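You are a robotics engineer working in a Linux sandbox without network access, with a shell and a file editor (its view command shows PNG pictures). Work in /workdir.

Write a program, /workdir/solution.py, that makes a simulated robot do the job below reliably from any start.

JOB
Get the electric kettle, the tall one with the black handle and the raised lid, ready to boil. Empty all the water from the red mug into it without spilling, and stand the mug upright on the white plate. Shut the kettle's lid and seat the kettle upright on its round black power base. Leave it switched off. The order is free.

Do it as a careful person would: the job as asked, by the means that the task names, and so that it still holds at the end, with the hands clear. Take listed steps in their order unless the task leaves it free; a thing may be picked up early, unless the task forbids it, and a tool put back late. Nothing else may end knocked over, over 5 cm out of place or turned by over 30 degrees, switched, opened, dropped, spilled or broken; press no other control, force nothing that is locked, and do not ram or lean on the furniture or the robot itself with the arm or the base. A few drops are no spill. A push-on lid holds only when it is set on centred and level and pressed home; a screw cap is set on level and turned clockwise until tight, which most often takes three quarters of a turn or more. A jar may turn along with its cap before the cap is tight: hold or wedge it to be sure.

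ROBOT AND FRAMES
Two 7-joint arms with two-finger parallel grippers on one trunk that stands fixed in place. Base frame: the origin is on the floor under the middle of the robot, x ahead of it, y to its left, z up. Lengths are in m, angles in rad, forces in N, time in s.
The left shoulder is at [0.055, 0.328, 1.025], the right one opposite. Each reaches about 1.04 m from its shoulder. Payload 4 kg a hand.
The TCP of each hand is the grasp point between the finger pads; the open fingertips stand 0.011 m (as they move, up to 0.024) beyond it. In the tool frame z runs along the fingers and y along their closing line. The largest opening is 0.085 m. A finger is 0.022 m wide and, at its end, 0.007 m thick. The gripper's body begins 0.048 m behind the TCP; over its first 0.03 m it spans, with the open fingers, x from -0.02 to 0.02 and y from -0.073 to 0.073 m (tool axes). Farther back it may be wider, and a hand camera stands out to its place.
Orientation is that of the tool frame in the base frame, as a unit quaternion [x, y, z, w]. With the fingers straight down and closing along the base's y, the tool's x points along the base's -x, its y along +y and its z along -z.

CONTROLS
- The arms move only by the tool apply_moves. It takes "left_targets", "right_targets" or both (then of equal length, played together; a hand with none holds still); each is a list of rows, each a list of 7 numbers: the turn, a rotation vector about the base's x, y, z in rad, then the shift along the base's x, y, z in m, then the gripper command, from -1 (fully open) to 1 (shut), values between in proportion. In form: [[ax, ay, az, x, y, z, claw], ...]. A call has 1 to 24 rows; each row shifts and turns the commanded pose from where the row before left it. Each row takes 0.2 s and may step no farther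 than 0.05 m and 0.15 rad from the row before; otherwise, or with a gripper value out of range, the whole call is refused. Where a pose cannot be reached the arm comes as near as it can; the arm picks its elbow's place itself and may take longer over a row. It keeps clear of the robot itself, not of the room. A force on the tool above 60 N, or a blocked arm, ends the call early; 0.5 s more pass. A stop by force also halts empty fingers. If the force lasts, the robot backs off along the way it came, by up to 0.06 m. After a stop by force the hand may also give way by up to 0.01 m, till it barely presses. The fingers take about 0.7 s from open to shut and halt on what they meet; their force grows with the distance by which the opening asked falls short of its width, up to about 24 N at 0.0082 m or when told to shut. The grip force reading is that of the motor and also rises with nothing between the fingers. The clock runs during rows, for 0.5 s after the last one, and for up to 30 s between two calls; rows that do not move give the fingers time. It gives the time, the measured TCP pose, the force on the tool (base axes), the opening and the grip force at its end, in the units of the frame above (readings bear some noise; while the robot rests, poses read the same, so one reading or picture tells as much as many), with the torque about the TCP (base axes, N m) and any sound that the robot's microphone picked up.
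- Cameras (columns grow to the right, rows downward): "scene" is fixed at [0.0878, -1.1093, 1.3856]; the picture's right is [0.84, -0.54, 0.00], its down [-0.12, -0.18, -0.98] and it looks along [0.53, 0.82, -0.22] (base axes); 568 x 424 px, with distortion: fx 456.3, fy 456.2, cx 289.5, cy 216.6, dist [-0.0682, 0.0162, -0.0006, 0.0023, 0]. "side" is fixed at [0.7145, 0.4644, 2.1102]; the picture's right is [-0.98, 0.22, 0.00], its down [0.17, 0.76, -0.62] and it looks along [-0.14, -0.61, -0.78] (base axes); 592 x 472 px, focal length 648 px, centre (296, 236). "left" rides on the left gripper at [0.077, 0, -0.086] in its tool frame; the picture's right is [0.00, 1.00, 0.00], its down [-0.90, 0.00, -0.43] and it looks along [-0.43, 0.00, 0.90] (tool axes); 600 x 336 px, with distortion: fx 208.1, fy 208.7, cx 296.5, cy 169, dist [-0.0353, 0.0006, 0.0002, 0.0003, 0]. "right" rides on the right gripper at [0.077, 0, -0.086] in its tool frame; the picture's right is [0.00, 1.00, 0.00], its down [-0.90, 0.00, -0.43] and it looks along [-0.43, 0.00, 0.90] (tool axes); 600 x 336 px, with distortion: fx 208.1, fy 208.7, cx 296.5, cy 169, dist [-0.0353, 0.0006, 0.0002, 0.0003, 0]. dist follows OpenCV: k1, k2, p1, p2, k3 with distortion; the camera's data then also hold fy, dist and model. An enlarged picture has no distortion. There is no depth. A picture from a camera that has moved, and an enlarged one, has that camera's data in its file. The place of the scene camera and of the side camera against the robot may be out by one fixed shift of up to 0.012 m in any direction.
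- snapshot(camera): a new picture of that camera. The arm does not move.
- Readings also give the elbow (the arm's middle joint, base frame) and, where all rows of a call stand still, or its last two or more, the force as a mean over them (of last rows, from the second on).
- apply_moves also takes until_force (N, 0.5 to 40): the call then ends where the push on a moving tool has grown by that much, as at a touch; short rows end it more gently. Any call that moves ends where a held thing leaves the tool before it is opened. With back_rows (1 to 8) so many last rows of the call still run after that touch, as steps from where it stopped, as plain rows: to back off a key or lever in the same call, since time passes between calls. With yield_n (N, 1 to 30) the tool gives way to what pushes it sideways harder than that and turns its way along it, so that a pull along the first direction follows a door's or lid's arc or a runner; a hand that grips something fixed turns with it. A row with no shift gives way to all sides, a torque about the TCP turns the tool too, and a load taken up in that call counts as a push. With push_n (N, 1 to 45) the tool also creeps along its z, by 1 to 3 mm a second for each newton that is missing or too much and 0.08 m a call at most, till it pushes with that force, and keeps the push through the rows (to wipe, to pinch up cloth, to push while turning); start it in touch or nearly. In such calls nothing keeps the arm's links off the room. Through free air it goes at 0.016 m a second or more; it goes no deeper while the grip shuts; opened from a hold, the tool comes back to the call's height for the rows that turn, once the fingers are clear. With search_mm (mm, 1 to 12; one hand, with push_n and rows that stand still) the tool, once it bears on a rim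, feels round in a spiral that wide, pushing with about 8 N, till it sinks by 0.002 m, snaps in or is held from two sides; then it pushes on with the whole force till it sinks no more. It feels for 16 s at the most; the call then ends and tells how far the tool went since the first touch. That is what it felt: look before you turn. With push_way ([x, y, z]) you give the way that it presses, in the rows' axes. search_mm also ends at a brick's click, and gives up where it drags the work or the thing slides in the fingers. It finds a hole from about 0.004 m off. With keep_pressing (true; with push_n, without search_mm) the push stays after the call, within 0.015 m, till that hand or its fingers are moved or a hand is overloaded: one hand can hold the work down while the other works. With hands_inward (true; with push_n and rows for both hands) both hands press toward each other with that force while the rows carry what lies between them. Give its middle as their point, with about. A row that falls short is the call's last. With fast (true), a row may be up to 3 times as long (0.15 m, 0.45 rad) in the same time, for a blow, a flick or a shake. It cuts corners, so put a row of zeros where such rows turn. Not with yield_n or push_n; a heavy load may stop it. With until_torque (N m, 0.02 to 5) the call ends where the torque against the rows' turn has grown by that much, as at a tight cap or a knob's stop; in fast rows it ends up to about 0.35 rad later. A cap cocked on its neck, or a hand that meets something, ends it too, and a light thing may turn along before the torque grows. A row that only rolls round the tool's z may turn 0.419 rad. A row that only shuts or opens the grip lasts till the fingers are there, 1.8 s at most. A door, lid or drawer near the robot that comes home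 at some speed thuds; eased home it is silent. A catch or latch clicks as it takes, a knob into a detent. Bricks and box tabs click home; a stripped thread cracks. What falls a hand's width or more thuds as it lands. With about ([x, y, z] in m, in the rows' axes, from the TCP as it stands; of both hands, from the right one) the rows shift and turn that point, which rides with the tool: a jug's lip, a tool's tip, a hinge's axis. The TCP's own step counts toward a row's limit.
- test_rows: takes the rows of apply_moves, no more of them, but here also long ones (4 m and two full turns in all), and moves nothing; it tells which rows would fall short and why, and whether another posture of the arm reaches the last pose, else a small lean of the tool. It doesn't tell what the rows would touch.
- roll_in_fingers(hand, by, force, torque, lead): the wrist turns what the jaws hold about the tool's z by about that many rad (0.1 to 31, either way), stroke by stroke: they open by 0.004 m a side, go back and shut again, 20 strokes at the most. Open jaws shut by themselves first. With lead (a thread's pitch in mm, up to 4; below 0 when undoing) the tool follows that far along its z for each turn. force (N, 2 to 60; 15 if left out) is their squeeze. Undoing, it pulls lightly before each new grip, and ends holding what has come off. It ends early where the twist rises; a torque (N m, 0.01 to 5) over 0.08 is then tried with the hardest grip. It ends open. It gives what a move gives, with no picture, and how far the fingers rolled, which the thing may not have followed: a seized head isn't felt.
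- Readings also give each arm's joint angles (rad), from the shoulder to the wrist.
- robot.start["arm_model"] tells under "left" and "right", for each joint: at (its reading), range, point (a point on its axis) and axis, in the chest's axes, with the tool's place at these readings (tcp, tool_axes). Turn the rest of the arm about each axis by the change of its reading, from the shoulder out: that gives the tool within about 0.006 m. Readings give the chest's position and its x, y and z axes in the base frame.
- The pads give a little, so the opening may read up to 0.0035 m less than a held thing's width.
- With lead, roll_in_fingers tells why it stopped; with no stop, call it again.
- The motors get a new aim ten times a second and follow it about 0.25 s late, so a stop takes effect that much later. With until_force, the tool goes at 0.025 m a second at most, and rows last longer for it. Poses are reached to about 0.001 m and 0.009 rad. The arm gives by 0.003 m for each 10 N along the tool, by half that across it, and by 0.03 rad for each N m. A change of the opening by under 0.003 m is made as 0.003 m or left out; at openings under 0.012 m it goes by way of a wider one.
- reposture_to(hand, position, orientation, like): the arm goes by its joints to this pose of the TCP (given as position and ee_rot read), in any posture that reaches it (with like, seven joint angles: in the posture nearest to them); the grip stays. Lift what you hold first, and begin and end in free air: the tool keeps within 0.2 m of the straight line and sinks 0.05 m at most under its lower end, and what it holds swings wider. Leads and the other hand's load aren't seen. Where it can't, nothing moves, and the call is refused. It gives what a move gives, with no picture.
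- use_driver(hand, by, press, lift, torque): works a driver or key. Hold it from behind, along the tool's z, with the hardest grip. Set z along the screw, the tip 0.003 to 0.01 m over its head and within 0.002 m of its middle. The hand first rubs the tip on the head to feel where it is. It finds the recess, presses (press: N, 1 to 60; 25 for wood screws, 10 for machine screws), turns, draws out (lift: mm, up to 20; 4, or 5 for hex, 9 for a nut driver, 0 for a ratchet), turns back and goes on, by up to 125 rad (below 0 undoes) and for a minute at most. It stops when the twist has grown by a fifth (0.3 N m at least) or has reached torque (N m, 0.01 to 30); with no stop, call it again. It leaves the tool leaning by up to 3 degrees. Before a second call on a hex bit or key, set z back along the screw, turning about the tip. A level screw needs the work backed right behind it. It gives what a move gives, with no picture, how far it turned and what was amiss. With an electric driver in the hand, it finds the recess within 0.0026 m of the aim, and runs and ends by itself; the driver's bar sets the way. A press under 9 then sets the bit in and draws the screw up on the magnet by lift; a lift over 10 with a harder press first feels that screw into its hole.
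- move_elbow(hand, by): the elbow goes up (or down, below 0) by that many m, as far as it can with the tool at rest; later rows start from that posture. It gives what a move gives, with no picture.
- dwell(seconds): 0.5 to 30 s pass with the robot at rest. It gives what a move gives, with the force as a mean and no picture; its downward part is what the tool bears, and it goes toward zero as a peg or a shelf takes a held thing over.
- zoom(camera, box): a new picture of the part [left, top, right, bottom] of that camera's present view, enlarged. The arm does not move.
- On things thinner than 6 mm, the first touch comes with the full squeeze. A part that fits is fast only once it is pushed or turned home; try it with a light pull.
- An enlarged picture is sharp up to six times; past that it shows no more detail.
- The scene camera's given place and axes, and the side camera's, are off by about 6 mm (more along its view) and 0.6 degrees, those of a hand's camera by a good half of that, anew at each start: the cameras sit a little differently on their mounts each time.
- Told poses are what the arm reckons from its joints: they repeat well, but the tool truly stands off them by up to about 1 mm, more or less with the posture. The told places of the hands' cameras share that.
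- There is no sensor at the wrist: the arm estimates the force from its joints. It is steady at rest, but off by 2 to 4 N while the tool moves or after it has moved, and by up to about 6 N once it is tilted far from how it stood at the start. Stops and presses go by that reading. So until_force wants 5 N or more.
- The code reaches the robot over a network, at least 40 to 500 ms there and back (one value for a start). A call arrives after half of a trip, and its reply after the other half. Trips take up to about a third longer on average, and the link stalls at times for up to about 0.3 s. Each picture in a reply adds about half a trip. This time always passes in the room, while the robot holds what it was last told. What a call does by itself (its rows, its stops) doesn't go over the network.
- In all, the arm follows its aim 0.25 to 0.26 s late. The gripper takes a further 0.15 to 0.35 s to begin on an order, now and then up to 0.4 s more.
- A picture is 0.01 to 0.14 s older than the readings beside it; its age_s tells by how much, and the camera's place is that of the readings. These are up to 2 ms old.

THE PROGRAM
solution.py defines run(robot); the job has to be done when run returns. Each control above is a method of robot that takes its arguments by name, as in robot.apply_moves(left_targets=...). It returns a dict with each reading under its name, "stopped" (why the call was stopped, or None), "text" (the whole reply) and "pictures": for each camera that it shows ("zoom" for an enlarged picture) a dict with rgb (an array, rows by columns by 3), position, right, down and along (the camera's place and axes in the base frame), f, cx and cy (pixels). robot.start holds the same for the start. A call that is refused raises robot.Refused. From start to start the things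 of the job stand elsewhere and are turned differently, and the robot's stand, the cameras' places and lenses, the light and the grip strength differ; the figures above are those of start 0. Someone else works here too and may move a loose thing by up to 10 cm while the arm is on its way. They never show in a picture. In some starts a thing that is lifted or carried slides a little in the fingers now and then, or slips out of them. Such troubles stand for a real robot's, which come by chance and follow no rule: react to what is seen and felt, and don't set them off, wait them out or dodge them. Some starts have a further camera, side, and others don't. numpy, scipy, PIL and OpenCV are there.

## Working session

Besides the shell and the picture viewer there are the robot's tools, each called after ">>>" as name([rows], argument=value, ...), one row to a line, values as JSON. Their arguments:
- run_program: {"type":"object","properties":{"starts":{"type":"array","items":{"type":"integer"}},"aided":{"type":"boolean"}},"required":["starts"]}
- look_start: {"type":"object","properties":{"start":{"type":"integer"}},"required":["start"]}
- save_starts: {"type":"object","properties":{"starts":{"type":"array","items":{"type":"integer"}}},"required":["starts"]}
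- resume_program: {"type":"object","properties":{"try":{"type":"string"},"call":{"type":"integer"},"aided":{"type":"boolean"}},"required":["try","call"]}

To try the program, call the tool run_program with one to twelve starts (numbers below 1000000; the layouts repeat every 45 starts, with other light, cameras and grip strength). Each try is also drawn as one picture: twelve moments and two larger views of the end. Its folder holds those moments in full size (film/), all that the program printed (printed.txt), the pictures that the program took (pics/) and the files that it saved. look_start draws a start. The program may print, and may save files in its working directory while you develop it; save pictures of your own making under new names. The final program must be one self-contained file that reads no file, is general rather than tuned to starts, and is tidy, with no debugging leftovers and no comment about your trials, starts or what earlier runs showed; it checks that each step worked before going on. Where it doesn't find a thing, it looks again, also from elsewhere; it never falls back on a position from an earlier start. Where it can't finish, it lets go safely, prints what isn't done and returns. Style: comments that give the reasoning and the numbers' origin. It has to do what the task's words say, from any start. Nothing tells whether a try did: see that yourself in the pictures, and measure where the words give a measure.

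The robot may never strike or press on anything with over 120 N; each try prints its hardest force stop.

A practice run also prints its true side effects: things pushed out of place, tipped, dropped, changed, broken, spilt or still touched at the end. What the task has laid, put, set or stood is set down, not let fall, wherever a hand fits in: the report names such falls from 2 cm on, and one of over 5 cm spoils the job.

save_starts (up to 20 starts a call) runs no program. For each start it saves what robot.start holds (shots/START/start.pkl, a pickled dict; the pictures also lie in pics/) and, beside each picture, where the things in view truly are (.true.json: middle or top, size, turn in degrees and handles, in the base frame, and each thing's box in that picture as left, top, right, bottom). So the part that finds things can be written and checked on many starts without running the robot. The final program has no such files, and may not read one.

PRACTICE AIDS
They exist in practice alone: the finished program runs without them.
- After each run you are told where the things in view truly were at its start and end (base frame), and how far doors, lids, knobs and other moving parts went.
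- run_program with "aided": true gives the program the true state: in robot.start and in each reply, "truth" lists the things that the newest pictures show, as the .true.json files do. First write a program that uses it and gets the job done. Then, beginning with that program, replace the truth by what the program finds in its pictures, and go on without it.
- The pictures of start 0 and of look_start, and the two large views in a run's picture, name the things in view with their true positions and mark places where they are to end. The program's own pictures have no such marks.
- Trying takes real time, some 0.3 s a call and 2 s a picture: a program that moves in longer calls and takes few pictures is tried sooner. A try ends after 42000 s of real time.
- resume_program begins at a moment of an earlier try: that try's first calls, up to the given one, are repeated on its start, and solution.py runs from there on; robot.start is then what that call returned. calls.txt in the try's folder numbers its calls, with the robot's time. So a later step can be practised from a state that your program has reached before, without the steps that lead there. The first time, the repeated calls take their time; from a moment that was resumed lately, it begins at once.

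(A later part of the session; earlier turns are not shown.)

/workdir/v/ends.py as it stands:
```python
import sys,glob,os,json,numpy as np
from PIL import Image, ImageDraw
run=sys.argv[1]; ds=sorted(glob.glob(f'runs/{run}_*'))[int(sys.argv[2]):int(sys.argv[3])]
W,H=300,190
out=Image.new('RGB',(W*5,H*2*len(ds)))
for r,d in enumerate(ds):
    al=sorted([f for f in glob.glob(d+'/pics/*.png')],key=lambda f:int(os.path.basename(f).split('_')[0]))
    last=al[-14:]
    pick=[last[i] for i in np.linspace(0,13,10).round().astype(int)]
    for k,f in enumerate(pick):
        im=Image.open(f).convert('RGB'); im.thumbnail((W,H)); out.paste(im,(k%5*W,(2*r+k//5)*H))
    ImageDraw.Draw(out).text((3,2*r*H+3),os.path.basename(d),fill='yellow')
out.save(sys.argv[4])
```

>>> run_program(starts=[818260,743613,577062,810457,876958,70925,793255,100279,385296,775103,452128,676100], aided=false)

```text
start 818260: the program ran to its end; ended at 315 s after 361 calls; force stops 0; side effects: none; picture: runs/033_start818260/film.png
truly, at the start (base frame, m): mug middle [0.462, -0.013, 0.967], turned 88.0 degrees; electric kettle middle [0.603, -0.025, 1.031], turned -88.0 degrees; side plate middle [0.521, -0.491, 0.93], turned -166.0 degrees; kettle lid middle [0.605, -0.045, 1.195], turned to 81.9 degrees (shut 0.0, open 82.0); kettle base middle [0.786, -0.505, 0.931], turned 177.0 degrees; hob screw middle [0.536, 0.3, 0.923], turned -87.0 degrees; hob screw middle [0.54, 0.39, 0.928], turned -90.0 degrees; hob screw middle [0.562, 0.332, 0.923], turned 47.0 degrees; insulating tape middle [0.55, 0.17, 0.929], turned -90.0 degrees; hob screw middle [0.654, 0.37, 0.932], turned -90.0 degrees; screw dish middle [0.67, 0.37, 0.933], turned -90.0 degrees; hob screw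 middle [0.674, 0.385, 0.927], turned 48.0 degrees; tool drawer middle [0.465, 0.369, 0.774], slid to 0.0 (shut 0.0, open 0.42); kettle switch middle [0.606, -0.092, 0.942], turned to -0.0 degrees (shut 0.0, open 14.0); cooker knob middle [0.675, 0.2, 0.931], turned 178.0 degrees; cooker knob middle [0.7, 0.28, 0.931], turned -115.0 degrees
truly, at the end (base frame, m): mug middle [0.536, -0.482, 0.974], turned 31.0 degrees; electric kettle middle [0.765, -0.53, 1.047], turned -130.0 degrees; side plate middle [0.521, -0.491, 0.93], turned -165.0 degrees; kettle lid middle [0.784, -0.508, 1.155], turned to -0.0 degrees (shut 0.0, open 82.0); kettle base middle [0.786, -0.505, 0.931], turned 177.0 degrees; microwave door middle [0.575, -0.863, 1.11], turned to 0.0 degrees (shut 0.0, open 95.0); hob screw middle [0.562, 0.332, 0.923], turned 47.0 degrees; hob screw middle [0.536, 0.3, 0.923], turned -87.0 degrees; blanking cap middle [0.57, 0.52, 0.944], turned -90.0 degrees
truly, parts that move: kettle lid turns from 0 (shut) to 82 (open) degrees: 81.9 at the start, 0 to 81.9 on the way, -0 at the end; tool drawer slides from 0 (shut) to 420 (open) mm: 0 at the start, 0 to 0 on the way, 0 at the end; kettle switch turns from 0 (shut) to 14 (open) degrees: -0 at the start, -0 to -0 on the way, 0 at the end; microwave door turns from 0 (shut) to 95 (open) degrees: 0 at the start, 0 to 0 on the way, 0 at the end; extension switch turns from -10 (shut) to 10 (open) degrees: 10 at the start, 10 to 10 on the way, 10 at the end
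Done: mug emptied and on the plate, lid shut, kettle on its base.

start 743613: the program ran to its end; ended at 353 s after 403 calls; force stops 0; side effects: none; picture: runs/033_start743613/film.png
truly, at the start (base frame, m): mug middle [0.466, -0.186, 0.967], turned 50.0 degrees; electric kettle middle [0.593, 0.024, 1.031], turned -173.0 degrees; side plate middle [0.5, -0.511, 0.93], turned 149.0 degrees; kettle lid middle [0.574, 0.021, 1.195], turned to 81.9 degrees (shut 0.0, open 82.0); kettle base middle [0.787, -0.55, 0.931], turned 7.0 degrees; hob screw middle [0.536, 0.3, 0.923], turned -87.0 degrees; hob screw middle [0.54, 0.39, 0.928], turned -90.0 degrees; hob screw middle [0.562, 0.332, 0.923], turned 47.0 degrees; insulating tape middle [0.55, 0.17, 0.929], turned -90.0 degrees; blanking cap middle [0.57, 0.52, 0.944], turned -90.0 degrees; gas union middle [0.57, 0.52, 0.935], turned -90.0 degrees; hob screw middle [0.654, 0.37, 0.932], turned -90.0 degrees; screw dish middle [0.67, 0.37, 0.933], turned -90.0 degrees; hob screw middle [0.68, 0.356, 0.932], turned -90.0 degrees; hob screw middle [0.674, 0.385, 0.927], turned 48.0 degrees; tool drawer middle [0.465, 0.369, 0.774], slid to 0.0 (shut 0.0, open 0.42)
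truly, at the end (base frame, m): mug middle [0.482, -0.515, 0.974], turned -169.0 degrees; electric kettle middle [0.775, -0.519, 1.047], turned 111.0 degrees; side plate middle [0.5, -0.511, 0.93], turned 149.0 degrees; kettle lid middle [0.785, -0.546, 1.155], turned to -0.0 degrees (shut 0.0, open 82.0); kettle base middle [0.787, -0.55, 0.931], turned 7.0 degrees; microwave door middle [0.575, -0.863, 1.11], turned to 0.0 degrees (shut 0.0, open 95.0); hob screw middle [0.562, 0.332, 0.923], turned 47.0 degrees; blanking cap middle [0.57, 0.52, 0.944], turned -90.0 degrees
truly, parts that move: kettle lid turns from 0 (shut) to 82 (open) degrees: 81.9 at the start, -0 to 81.9 on the way, -0 at the end; tool drawer slides from 0 (shut) to 420 (open) mm: 0 at the start, 0 to 0 on the way, 0 at the end; microwave door turns from 0 (shut) to 95 (open) degrees: 0 at the start, 0 to 0 on the way, 0 at the end; kettle switch turns from 0 (shut) to 14 (open) degrees: -0 at the start, -0 to -0 on the way, 0 at the end; extension switch turns from -10 (shut) to 10 (open) degrees: 10 at the start, 10 to 10 on the way, 10 at the end
Done: mug emptied and on the plate, lid shut, kettle on its base.

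start 577062: the program ran to its end; ended at 505 s after 409 calls; force stops 0; side effects: none; picture: runs/033_start577062/film.png
truly, at the start (base frame, m): mug middle [0.485, -0.198, 0.967], turned 102.0 degrees; electric kettle middle [0.588, 0.015, 1.031], turned 172.0 degrees; side plate middle [0.515, -0.518, 0.93], turned 91.0 degrees; kettle lid middle [0.569, 0.018, 1.195], turned to 81.9 degrees (shut 0.0, open 82.0); kettle base middle [0.72, -0.473, 0.931], turned 2.0 degrees; hob screw middle [0.536, 0.3, 0.923], turned -87.0 degrees; hob screw middle [0.54, 0.39, 0.928], turned -90.0 degrees; hob screw middle [0.562, 0.332, 0.923], turned 47.0 degrees; insulating tape middle [0.55, 0.17, 0.929], turned -90.0 degrees; hob screw middle [0.654, 0.37, 0.932], turned -90.0 degrees; screw dish middle [0.67, 0.37, 0.933], turned -90.0 degrees; kettle cord middle [0.671, -0.308, 0.927]; hob screw middle [0.674, 0.385, 0.927], turned 48.0 degrees; tool drawer middle [0.465, 0.369, 0.774], slid to 0.0 (shut 0.0, open 0.42); cooker knob middle [0.675, 0.2, 0.931], turned 178.0 degrees; cooker knob middle [0.7, 0.28, 0.931], turned -115.0 degrees
truly, at the end (base frame, m): mug middle [0.5, -0.522, 0.974], turned -171.0 degrees; electric kettle middle [0.703, -0.444, 1.047], turned 119.0 degrees; side plate middle [0.515, -0.518, 0.93], turned 91.0 degrees; kettle lid middle [0.717, -0.469, 1.155], turned to -0.0 degrees (shut 0.0, open 82.0); kettle base middle [0.72, -0.473, 0.931], turned 2.0 degrees; microwave door middle [0.575, -0.863, 1.11], turned to 0.0 degrees (shut 0.0, open 95.0); hob screw middle [0.562, 0.332, 0.923], turned 47.0 degrees; blanking cap middle [0.57, 0.52, 0.944], turned -90.0 degrees
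truly, parts that move: kettle lid turns from 0 (shut) to 82 (open) degrees: 81.9 at the start, -0 to 81.9 on the way, -0 at the end; tool drawer slides from 0 (shut) to 420 (open) mm: 0 at the start, 0 to 0 on the way, 0 at the end; kettle switch turns from 0 (shut) to 14 (open) degrees: -0 at the start, -0 to -0 on the way, 0 at the end; microwave door turns from 0 (shut) to 95 (open) degrees: 0 at the start, 0 to 0 on the way, 0 at the end; extension switch turns from -10 (shut) to 10 (open) degrees: 10 at the start, 10 to 10 on the way, 10 at the end
Done: mug emptied and on the plate, lid shut, kettle on its base.

start 810457: the program ran to its end; ended at 296 s after 400 calls; force stops 0; side effects: none; picture: runs/033_start810457/film.png
truly, at the start (base frame, m): mug middle [0.452, -0.404, 0.967], turned -141.0 degrees; electric kettle middle [0.594, -0.093, 1.031], turned 73.0 degrees; side plate middle [0.524, -0.624, 0.93], turned 178.0 degrees; kettle lid middle [0.599, -0.074, 1.195], turned to 81.9 degrees (shut 0.0, open 82.0); kettle base middle [0.738, -0.357, 0.943], turned 83.0 degrees; hob screw middle [0.54, 0.29, 0.928], turned -90.0 degrees; blanking cap middle [0.57, 0.42, 0.944], turned -90.0 degrees; gas union middle [0.57, 0.42, 0.935], turned -90.0 degrees; hob screw middle [0.536, 0.2, 0.923], turned -87.0 degrees; hob screw middle [0.562, 0.232, 0.923], turned 47.0 degrees; cross-head screwdriver middle [0.5, 0.63, 0.934], turned 86.0 degrees; hob screw middle [0.654, 0.27, 0.932], turned -90.0 degrees; screw dish middle [0.67, 0.27, 0.933], turned -90.0 degrees; hob screw middle [0.674, 0.285, 0.927], turned 48.0 degrees; detail brush middle [0.64, 0.465, 0.928], turned -114.0 degrees; tool drawer middle [0.465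, 0.269, 0.774], slid to 0.0 (shut 0.0, open 0.42)
truly, at the end (base frame, m): mug middle [0.506, -0.626, 0.974], turned -171.0 degrees; electric kettle middle [0.759, -0.333, 1.063], turned 76.0 degrees; side plate middle [0.524, -0.624, 0.93], turned 178.0 degrees; kettle lid middle [0.759, -0.369, 1.169], turned to -0.0 degrees (shut 0.0, open 82.0); kettle base middle [0.741, -0.357, 0.939], turned 84.0 degrees; blanking cap middle [0.57, 0.42, 0.944], turned -90.0 degrees; gas union middle [0.57, 0.42, 0.935], turned -90.0 degrees
truly, parts that move: kettle lid turns from 0 (shut) to 82 (open) degrees: 81.9 at the start, -0 to 81.9 on the way, -0 at the end; tool drawer slides from 0 (shut) to 420 (open) mm: 0 at the start, 0 to 0 on the way, 0 at the end; kettle switch turns from 0 (shut) to 14 (open) degrees: 0 at the start, 0 to 0 on the way, 0 at the end; extension switch turns from -10 (shut) to 10 (open) degrees: 10 at the start, 10 to 10 on the way, 10 at the end; microwave door turns from 0 (shut) to 95 (open) degrees: 0 at the start, 0 to 0 on the way, 0 at the end
Not done: seat kettle (it stands on the power base, but that lies upside down or far aslant).

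start 876958: the program ran to its end; ended at 334 s after 404 calls; force stops 0; side effects: none; picture: runs/033_start876958/film.png
truly, at the start (base frame, m): mug middle [0.564, -0.224, 0.967], turned 8.0 degrees; electric kettle middle [0.575, -0.028, 1.031], turned 166.0 degrees; side plate middle [0.561, -0.501, 0.93], turned 14.0 degrees; kettle lid middle [0.556, -0.024, 1.195], turned to 81.9 degrees (shut 0.0, open 82.0); kettle base middle [0.843, -0.541, 0.931], turned -177.0 degrees; hob screw middle [0.586, 0.25, 0.923], turned -87.0 degrees; hob screw middle [0.612, 0.282, 0.923], turned 47.0 degrees; blanking cap middle [0.62, 0.47, 0.944], turned -90.0 degrees; gas union middle [0.62, 0.47, 0.935], turned -90.0 degrees; insulating tape middle [0.6, 0.12, 0.929], turned -90.0 degrees; tool drawer middle [0.515, 0.319, 0.774], slid to 0.0 (shut 0.0, open 0.42); cross-head screwdriver middle [0.55, 0.68, 0.934], turned 86.0 degrees; kettle switch middle [0.51, -0.011, 0.942], turned to -0.0 degrees (shut 0.0, open 14.0); screw dish middle [0.72, 0.32, 0.933], turned -90.0 degrees; detail brush middle [0.69, 0.515, 0.928], turned -114.0 degrees; cooker knob middle [0.75, 0.23, 0.931], turned -115.0 degrees
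truly, at the end (base frame, m): mug middle [0.561, -0.518, 0.974], turned -90.0 degrees; electric kettle middle [0.831, -0.51, 1.047], turned 113.0 degrees; side plate middle [0.561, -0.501, 0.93], turned 14.0 degrees; kettle lid middle [0.841, -0.536, 1.155], turned to -0.0 degrees (shut 0.0, open 82.0); kettle base middle [0.843, -0.541, 0.931], turned -177.0 degrees; blanking cap middle [0.62, 0.47, 0.944], turned -90.0 degrees
truly, parts that move: kettle lid turns from 0 (shut) to 82 (open) degrees: 81.9 at the start, -0 to 81.9 on the way, -0 at the end; tool drawer slides from 0 (shut) to 420 (open) mm: 0 at the start, 0 to 0 on the way, 0 at the end; kettle switch turns from 0 (shut) to 14 (open) degrees: -0 at the start, -0 to -0 on the way, 0 at the end; extension switch turns from -10 (shut) to 10 (open) degrees: 10 at the start, 10 to 10 on the way, 10 at the end; microwave door turns from 0 (shut) to 95 (open) degrees: 0 at the start, 0 to 0 on the way, 0 at the end
Done: mug emptied and on the plate, lid shut, kettle on its base.

start 70925: the program ran to its end; ended at 422 s after 439 calls; force stops 0; side effects: none; picture: runs/033_start70925/film.png
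truly, at the start (base frame, m): mug middle [0.619, -0.161, 0.967], turned -86.0 degrees; electric kettle middle [0.615, 0.065, 1.031], turned 80.0 degrees; side plate middle [0.636, -0.393, 0.93], turned -76.0 degrees; kettle lid middle [0.618, 0.084, 1.195], turned to 81.9 degrees (shut 0.0, open 82.0); kettle base middle [0.939, -0.388, 0.931], turned 7.0 degrees; hob screw middle [0.686, 0.35, 0.923], turned -87.0 degrees; hob screw middle [0.712, 0.382, 0.923], turned 47.0 degrees; insulating tape middle [0.7, 0.22, 0.929], turned -90.0 degrees; tool drawer middle [0.615, 0.419, 0.774], slid to 0.0 (shut 0.0, open 0.42)
truly, at the end (base frame, m): mug middle [0.639, -0.41, 0.974], turned -80.0 degrees; electric kettle middle [0.934, -0.358, 1.047], turned 100.0 degrees; side plate middle [0.636, -0.393, 0.93], turned -76.0 degrees; kettle lid middle [0.938, -0.386, 1.155], turned to -0.0 degrees (shut 0.0, open 82.0); kettle base middle [0.939, -0.388, 0.931], turned 7.0 degrees; pan support middle [0.215, -0.771, 1.053], turned -127.0 degrees; microwave door middle [0.725, -0.813, 1.11], turned to 0.0 degrees (shut 0.0, open 95.0)
truly, parts that move: kettle lid turns from 0 (shut) to 82 (open) degrees: 81.9 at the start, -0 to 81.9 on the way, -0 at the end; tool drawer slides from 0 (shut) to 420 (open) mm: 0 at the start, 0 to 0 on the way, 0 at the end; microwave door turns from 0 (shut) to 95 (open) degrees: 0 at the start, 0 to 0 on the way, 0 at the end; kettle switch turns from 0 (shut) to 14 (open) degrees: -0 at the start, -0 to -0 on the way, 0 at the end; extension switch turns from -10 (shut) to 10 (open) degrees: 10 at the start, 10 to 10 on the way, 10 at the end
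Done: mug emptied and on the plate, lid shut, kettle on its base.

start 793255: the program ran to its end; ended at 324 s after 423 calls; force stops 0; side effects: none; picture: runs/033_start793255/film.png
truly, at the start (base frame, m): mug middle [0.623, -0.159, 0.967], turned -82.0 degrees; electric kettle middle [0.648, 0.027, 1.031], turned -24.0 degrees; side plate middle [0.649, -0.387, 0.93], turned 174.0 degrees; kettle lid middle [0.666, 0.019, 1.195], turned to 81.9 degrees (shut 0.0, open 82.0); kettle base middle [0.882, -0.363, 0.931], turned 151.0 degrees; hob screw middle [0.686, 0.35, 0.923], turned -87.0 degrees; hob screw middle [0.69, 0.44, 0.928], turned -90.0 degrees; hob screw middle [0.712, 0.382, 0.923], turned 47.0 degrees; insulating tape middle [0.7, 0.22, 0.929], turned -90.0 degrees; tool drawer middle [0.615, 0.419, 0.774], slid to 0.0 (shut 0.0, open 0.42)
truly, at the end (base frame, m): mug middle [0.641, -0.373, 0.974], turned 121.0 degrees; electric kettle middle [0.866, -0.392, 1.047], turned -120.0 degrees; side plate middle [0.649, -0.387, 0.93], turned 174.0 degrees; kettle lid middle [0.88, -0.367, 1.155], turned to -0.0 degrees (shut 0.0, open 82.0); kettle base middle [0.882, -0.363, 0.931], turned 151.0 degrees; pan support middle [0.215, -0.771, 1.053], turned -127.0 degrees; microwave door middle [0.725, -0.813, 1.11], turned to 0.0 degrees (shut 0.0, open 95.0)
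truly, parts that move: kettle lid turns from 0 (shut) to 82 (open) degrees: 81.9 at the start, -0 to 81.9 on the way, -0 at the end; tool drawer slides from 0 (shut) to 420 (open) mm: 0 at the start, 0 to 0 on the way, 0 at the end; microwave door turns from 0 (shut) to 95 (open) degrees: 0 at the start, 0 to 0 on the way, 0 at the end; kettle switch turns from 0 (shut) to 14 (open) degrees: -0 at the start, -0 to -0 on the way, 0 at the end; extension switch turns from -10 (shut) to 10 (open) degrees: 10 at the start, 10 to 10 on the way, 10 at the end
Done: mug emptied and on the plate, lid shut, kettle on its base.

start 100279: the program ran to its end; ended at 512 s after 389 calls; force stops 0; side effects: none; picture: runs/033_start100279/film.png
truly, at the start (base frame, m): mug middle [0.544, -0.287, 0.967], turned -5.0 degrees; electric kettle middle [0.598, -0.077, 1.031], turned -45.0 degrees; side plate middle [0.549, -0.519, 0.93], turned -118.0 degrees; kettle lid middle [0.612, -0.09, 1.195], turned to 81.9 degrees (shut 0.0, open 82.0); kettle base middle [0.881, -0.627, 0.931], turned -78.0 degrees; hob screw middle [0.59, 0.34, 0.928], turned -90.0 degrees; hob screw middle [0.586, 0.25, 0.923], turned -87.0 degrees; hob screw middle [0.612, 0.282, 0.923], turned 47.0 degrees; blanking cap middle [0.62, 0.47, 0.944], turned -90.0 degrees; gas union middle [0.62, 0.47, 0.935], turned -90.0 degrees; insulating tape middle [0.6, 0.12, 0.929], turned -90.0 degrees; tool drawer middle [0.515, 0.319, 0.774], slid to 0.0 (shut 0.0, open 0.42); cross-head screwdriver middle [0.55, 0.68, 0.934], turned 86.0 degrees; screw dish middle [0.72, 0.32, 0.933], turned -90.0 degrees; hob screw middle [0.724, 0.335, 0.927], turned 48.0 degrees; detail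 brush middle [0.69, 0.515, 0.928], turned -114.0 degrees
truly, at the end (base frame, m): mug middle [0.543, -0.507, 0.974], turned 124.0 degrees; electric kettle middle [0.852, -0.644, 1.047], turned -151.0 degrees; side plate middle [0.549, -0.519, 0.93], turned -118.0 degrees; kettle lid middle [0.877, -0.63, 1.155], turned to -0.0 degrees (shut 0.0, open 82.0); kettle base middle [0.881, -0.627, 0.931], turned -78.0 degrees; blanking cap middle [0.62, 0.47, 0.944], turned -90.0 degrees
truly, parts that move: kettle lid turns from 0 (shut) to 82 (open) degrees: 81.9 at the start, -0 to 81.9 on the way, -0 at the end; tool drawer slides from 0 (shut) to 420 (open) mm: 0 at the start, 0 to 0 on the way, 0 at the end; kettle switch turns from 0 (shut) to 14 (open) degrees: -0 at the start, -0 to -0 on the way, 0 at the end; extension switch turns from -10 (shut) to 10 (open) degrees: 10 at the start, 10 to 10 on the way, 10 at the end; microwave door turns from 0 (shut) to 95 (open) degrees: 0 at the start, 0 to 0 on the way, 0 at the end
Done: mug emptied and on the plate, lid shut, kettle on its base.

start 385296: the program ran to its end; ended at 653 s after 588 calls; force stops 0; side effects: none; picture: runs/033_start385296/film.png
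truly, at the start (base frame, m): mug middle [0.55, -0.27, 0.967], turned -6.0 degrees; electric kettle middle [0.596, -0.041, 1.031], turned 20.0 degrees; side plate middle [0.534, -0.458, 0.93], turned 80.0 degrees; kettle lid middle [0.615, -0.034, 1.195], turned to 81.9 degrees (shut 0.0, open 82.0); kettle base middle [0.767, -0.614, 0.931], turned -64.0 degrees; hob screw middle [0.59, 0.34, 0.928], turned -90.0 degrees; hob screw middle [0.586, 0.25, 0.923], turned -87.0 degrees; hob screw middle [0.612, 0.282, 0.923], turned 47.0 degrees; blanking cap middle [0.62, 0.47, 0.944], turned -90.0 degrees; gas union middle [0.62, 0.47, 0.935], turned -90.0 degrees; insulating tape middle [0.6, 0.12, 0.929], turned -90.0 degrees; tool drawer middle [0.515, 0.319, 0.774], slid to 0.0 (shut 0.0, open 0.42); hob screw middle [0.704, 0.32, 0.932], turned -90.0 degrees; cross-head screwdriver middle [0.55, 0.68, 0.934], turned 86.0 degrees; screw dish middle [0.72, 0.32, 0.933], turned -90.0 degrees; kettle cord middle [0.722, -0.373, 0.928]
truly, at the end (base frame, m): mug middle [0.517, -0.464, 0.974], turned -161.0 degrees; electric kettle middle [0.768, -0.581, 1.047], turned 90.0 degrees; side plate middle [0.534, -0.458, 0.93], turned 80.0 degrees; kettle lid middle [0.768, -0.61, 1.155], turned to -0.0 degrees (shut 0.0, open 82.0); kettle base middle [0.767, -0.614, 0.931], turned -64.0 degrees; blanking cap middle [0.62, 0.47, 0.944], turned -90.0 degrees
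truly, parts that move: kettle lid turns from 0 (shut) to 82 (open) degrees: 81.9 at the start, -0 to 81.9 on the way, -0 at the end; tool drawer slides from 0 (shut) to 420 (open) mm: 0 at the start, 0 to 0 on the way, 0 at the end; kettle switch turns from 0 (shut) to 14 (open) degrees: -0 at the start, -0 to -0 on the way, 0 at the end; extension switch turns from -10 (shut) to 10 (open) degrees: 10 at the start, 10 to 10 on the way, 10 at the end; microwave door turns from 0 (shut) to 95 (open) degrees: 0 at the start, 0 to 0 on the way, 0 at the end
Done: mug emptied and on the plate, lid shut, kettle on its base.

start 775103: the program ran to its end; ended at 389 s after 454 calls; force stops 0; side effects: none; picture: runs/033_start775103/film.png
truly, at the start (base frame, m): mug middle [0.531, -0.365, 0.967], turned 129.0 degrees; electric kettle middle [0.613, -0.04, 1.031], turned -107.0 degrees; side plate middle [0.648, -0.597, 0.93], turned 167.0 degrees; kettle lid middle [0.608, -0.059, 1.195], turned to 81.9 degrees (shut 0.0, open 82.0); kettle base middle [0.817, -0.4, 0.934], turned 157.0 degrees; hob screw middle [0.59, 0.34, 0.928], turned -90.0 degrees; hob screw middle [0.586, 0.25, 0.923], turned -87.0 degrees; hob screw middle [0.612, 0.282, 0.923], turned 47.0 degrees; blanking cap middle [0.62, 0.47, 0.944], turned -90.0 degrees; gas union middle [0.62, 0.47, 0.935], turned -90.0 degrees; kettle switch middle [0.594, -0.104, 0.942], turned to -0.0 degrees (shut 0.0, open 14.0); insulating tape middle [0.6, 0.12, 0.929], turned -90.0 degrees; tool drawer middle [0.515, 0.319, 0.774], slid to 0.0 (shut 0.0, open 0.42); hob screw middle [0.704, 0.32, 0.932], turned -90.0 degrees; cross-head screwdriver middle [0.55, 0.68, 0.934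], turned 86.0 degrees; screw dish middle [0.72, 0.32, 0.933], turned -90.0 degrees
truly, at the end (base frame, m): mug middle [0.646, -0.614, 0.974], turned -100.0 degrees; electric kettle middle [0.806, -0.379, 1.06], turned 128.0 degrees; side plate middle [0.648, -0.597, 0.93], turned 167.0 degrees; kettle lid middle [0.831, -0.404, 1.166], turned to -0.0 degrees (shut 0.0, open 82.0); kettle base middle [0.815, -0.403, 0.931], turned 157.0 degrees; blanking cap middle [0.62, 0.47, 0.944], turned -90.0 degrees
truly, parts that move: kettle lid turns from 0 (shut) to 82 (open) degrees: 81.9 at the start, -0 to 81.9 on the way, -0 at the end; kettle switch turns from 0 (shut) to 14 (open) degrees: -0 at the start, -0 to -0 on the way, 0 at the end; tool drawer slides from 0 (shut) to 420 (open) mm: 0 at the start, 0 to 0 on the way, 0 at the end; extension switch turns from -10 (shut) to 10 (open) degrees: 10 at the start, 10 to 10 on the way, 10 at the end; microwave door turns from 0 (shut) to 95 (open) degrees: 0 at the start, 0 to 0 on the way, 0 at the end; microwave stop button slides from 0 (shut) to 2 (open) mm: -0 at the start, -0 to -0 on the way, -0 at the end; microwave level dial turns from 0 (shut) to 180 (open) degrees: 180 at the start, 180 to 180 on the way, 180 at the end; microwave time dial turns from 0 (shut) to 300 (open) degrees: 0 at the start, 0 to 0 on the way, 0 at the end
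Not done: seat kettle (it stands on the power base, but that lies upside down or far aslant).

start 452128: the program ran to its end; ended at 508 s after 441 calls; force stops 0; side effects: none; picture: runs/033_start452128/film.png
truly, at the start (base frame, m): mug middle [0.53, -0.262, 0.967], turned -95.0 degrees; electric kettle middle [0.552, -0.035, 1.031], turned -94.0 degrees; side plate middle [0.514, -0.522, 0.93], turned -161.0 degrees; kettle lid middle [0.551, -0.055, 1.195], turned to 81.9 degrees (shut 0.0, open 82.0); kettle base middle [0.712, -0.386, 0.937], turned 100.0 degrees; hob screw middle [0.54, 0.34, 0.928], turned -90.0 degrees; hob screw middle [0.536, 0.25, 0.923], turned -87.0 degrees; hob screw middle [0.562, 0.282, 0.923], turned 47.0 degrees; blanking cap middle [0.57, 0.47, 0.944], turned -90.0 degrees; gas union middle [0.57, 0.47, 0.935], turned -90.0 degrees; insulating tape middle [0.55, 0.12, 0.929], turned -90.0 degrees; hob screw middle [0.654, 0.32, 0.932], turned -90.0 degrees; kettle switch middle [0.547, -0.102, 0.942], turned to -0.0 degrees (shut 0.0, open 14.0); screw dish middle [0.67, 0.32, 0.933], turned -90.0 degrees; hob screw middle [0.674, 0.335, 0.927], turned 48.0 degrees; hob screw middle [0.68, 0.306, 0.932], turned -90.0 degrees
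truly, at the end (base frame, m): mug middle [0.514, -0.54, 0.974], turned -90.0 degrees; electric kettle middle [0.7, -0.354, 1.047], turned 108.0 degrees; side plate middle [0.514, -0.522, 0.93], turned -161.0 degrees; kettle lid middle [0.709, -0.382, 1.155], turned to -0.0 degrees (shut 0.0, open 82.0); kettle base middle [0.713, -0.385, 0.932], turned 99.0 degrees; blanking cap middle [0.57, 0.47, 0.944], turned -90.0 degrees; microwave door middle [0.575, -0.913, 1.11], turned to 0.0 degrees (shut 0.0, open 95.0); gas union middle [0.57, 0.47, 0.935], turned -90.0 degrees
truly, parts that move: kettle lid turns from 0 (shut) to 82 (open) degrees: 81.9 at the start, -0 to 81.9 on the way, -0 at the end; kettle switch turns from 0 (shut) to 14 (open) degrees: -0 at the start, -0 to -0 on the way, 0 at the end; tool drawer slides from 0 (shut) to 420 (open) mm: 0 at the start, 0 to 0 on the way, 0 at the end; microwave door turns from 0 (shut) to 95 (open) degrees: 0 at the start, 0 to 0 on the way, 0 at the end; extension switch turns from -10 (shut) to 10 (open) degrees: 10 at the start, 10 to 10 on the way, 10 at the end
Done: mug emptied and on the plate, lid shut, kettle on its base.

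start 676100: the program ran to its end; ended at 539 s after 488 calls; force stops 0; side effects: none; picture: runs/033_start676100/film.png
truly, at the start (base frame, m): mug middle [0.568, -0.279, 0.967], turned 70.0 degrees; electric kettle middle [0.58, 0.011, 1.031], turned -7.0 degrees; side plate middle [0.579, -0.531, 0.93], turned 87.0 degrees; kettle lid middle [0.599, 0.009, 1.195], turned to 81.9 degrees (shut 0.0, open 82.0); kettle base middle [0.775, -0.38, 0.935], turned 107.0 degrees; hob screw middle [0.586, 0.3, 0.923], turned -87.0 degrees; hob screw middle [0.59, 0.39, 0.928], turned -90.0 degrees; hob screw middle [0.612, 0.332, 0.923], turned 47.0 degrees; insulating tape middle [0.6, 0.17, 0.929], turned -90.0 degrees; blanking cap middle [0.62, 0.52, 0.944], turned -90.0 degrees; gas union middle [0.62, 0.52, 0.935], turned -90.0 degrees; tool drawer middle [0.515, 0.369, 0.774], slid to 0.0 (shut 0.0, open 0.42); hob screw middle [0.704, 0.37, 0.932], turned -90.0 degrees; screw dish middle [0.72, 0.37, 0.933], turned -90.0 degrees; cooker knob middle [0.725, 0.2, 0.931], turned 178.0 degrees; cooker knob middle [0.75, 0.28, 0.931], turned -115.0 degrees
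truly, at the end (base frame, m): mug middle [0.593, -0.519, 0.974], turned 41.0 degrees; electric kettle middle [0.78, -0.417, 1.047], turned -81.0 degrees; side plate middle [0.579, -0.531, 0.93], turned 87.0 degrees; kettle lid middle [0.776, -0.388, 1.155], turned to -0.0 degrees (shut 0.0, open 82.0); kettle base middle [0.776, -0.381, 0.931], turned 106.0 degrees; microwave door middle [0.625, -0.863, 1.11], turned to 0.0 degrees (shut 0.0, open 95.0)
truly, parts that move: kettle lid turns from 0 (shut) to 82 (open) degrees: 81.9 at the start, -0 to 81.9 on the way, -0 at the end; tool drawer slides from 0 (shut) to 420 (open) mm: 0 at the start, 0 to 0 on the way, 0 at the end; microwave door turns from 0 (shut) to 95 (open) degrees: 0 at the start, 0 to 0 on the way, 0 at the end; kettle switch turns from 0 (shut) to 14 (open) degrees: -0 at the start, -0 to -0 on the way, 0 at the end; extension switch turns from -10 (shut) to 10 (open) degrees: 10 at the start, 10 to 10 on the way, 10 at the end
Done: mug emptied and on the plate, lid shut, kettle on its base.
```

```bash
cd /workdir && md5sum solution.py; python v/ends.py 033 0 4 v/a.png; python v/ends.py 033 4 8 v/b.png; python v/ends.py 033 8 12 v/c.png
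```

```text
56c5f7d589980d39e9653a1bb24007b7  solution.py
```

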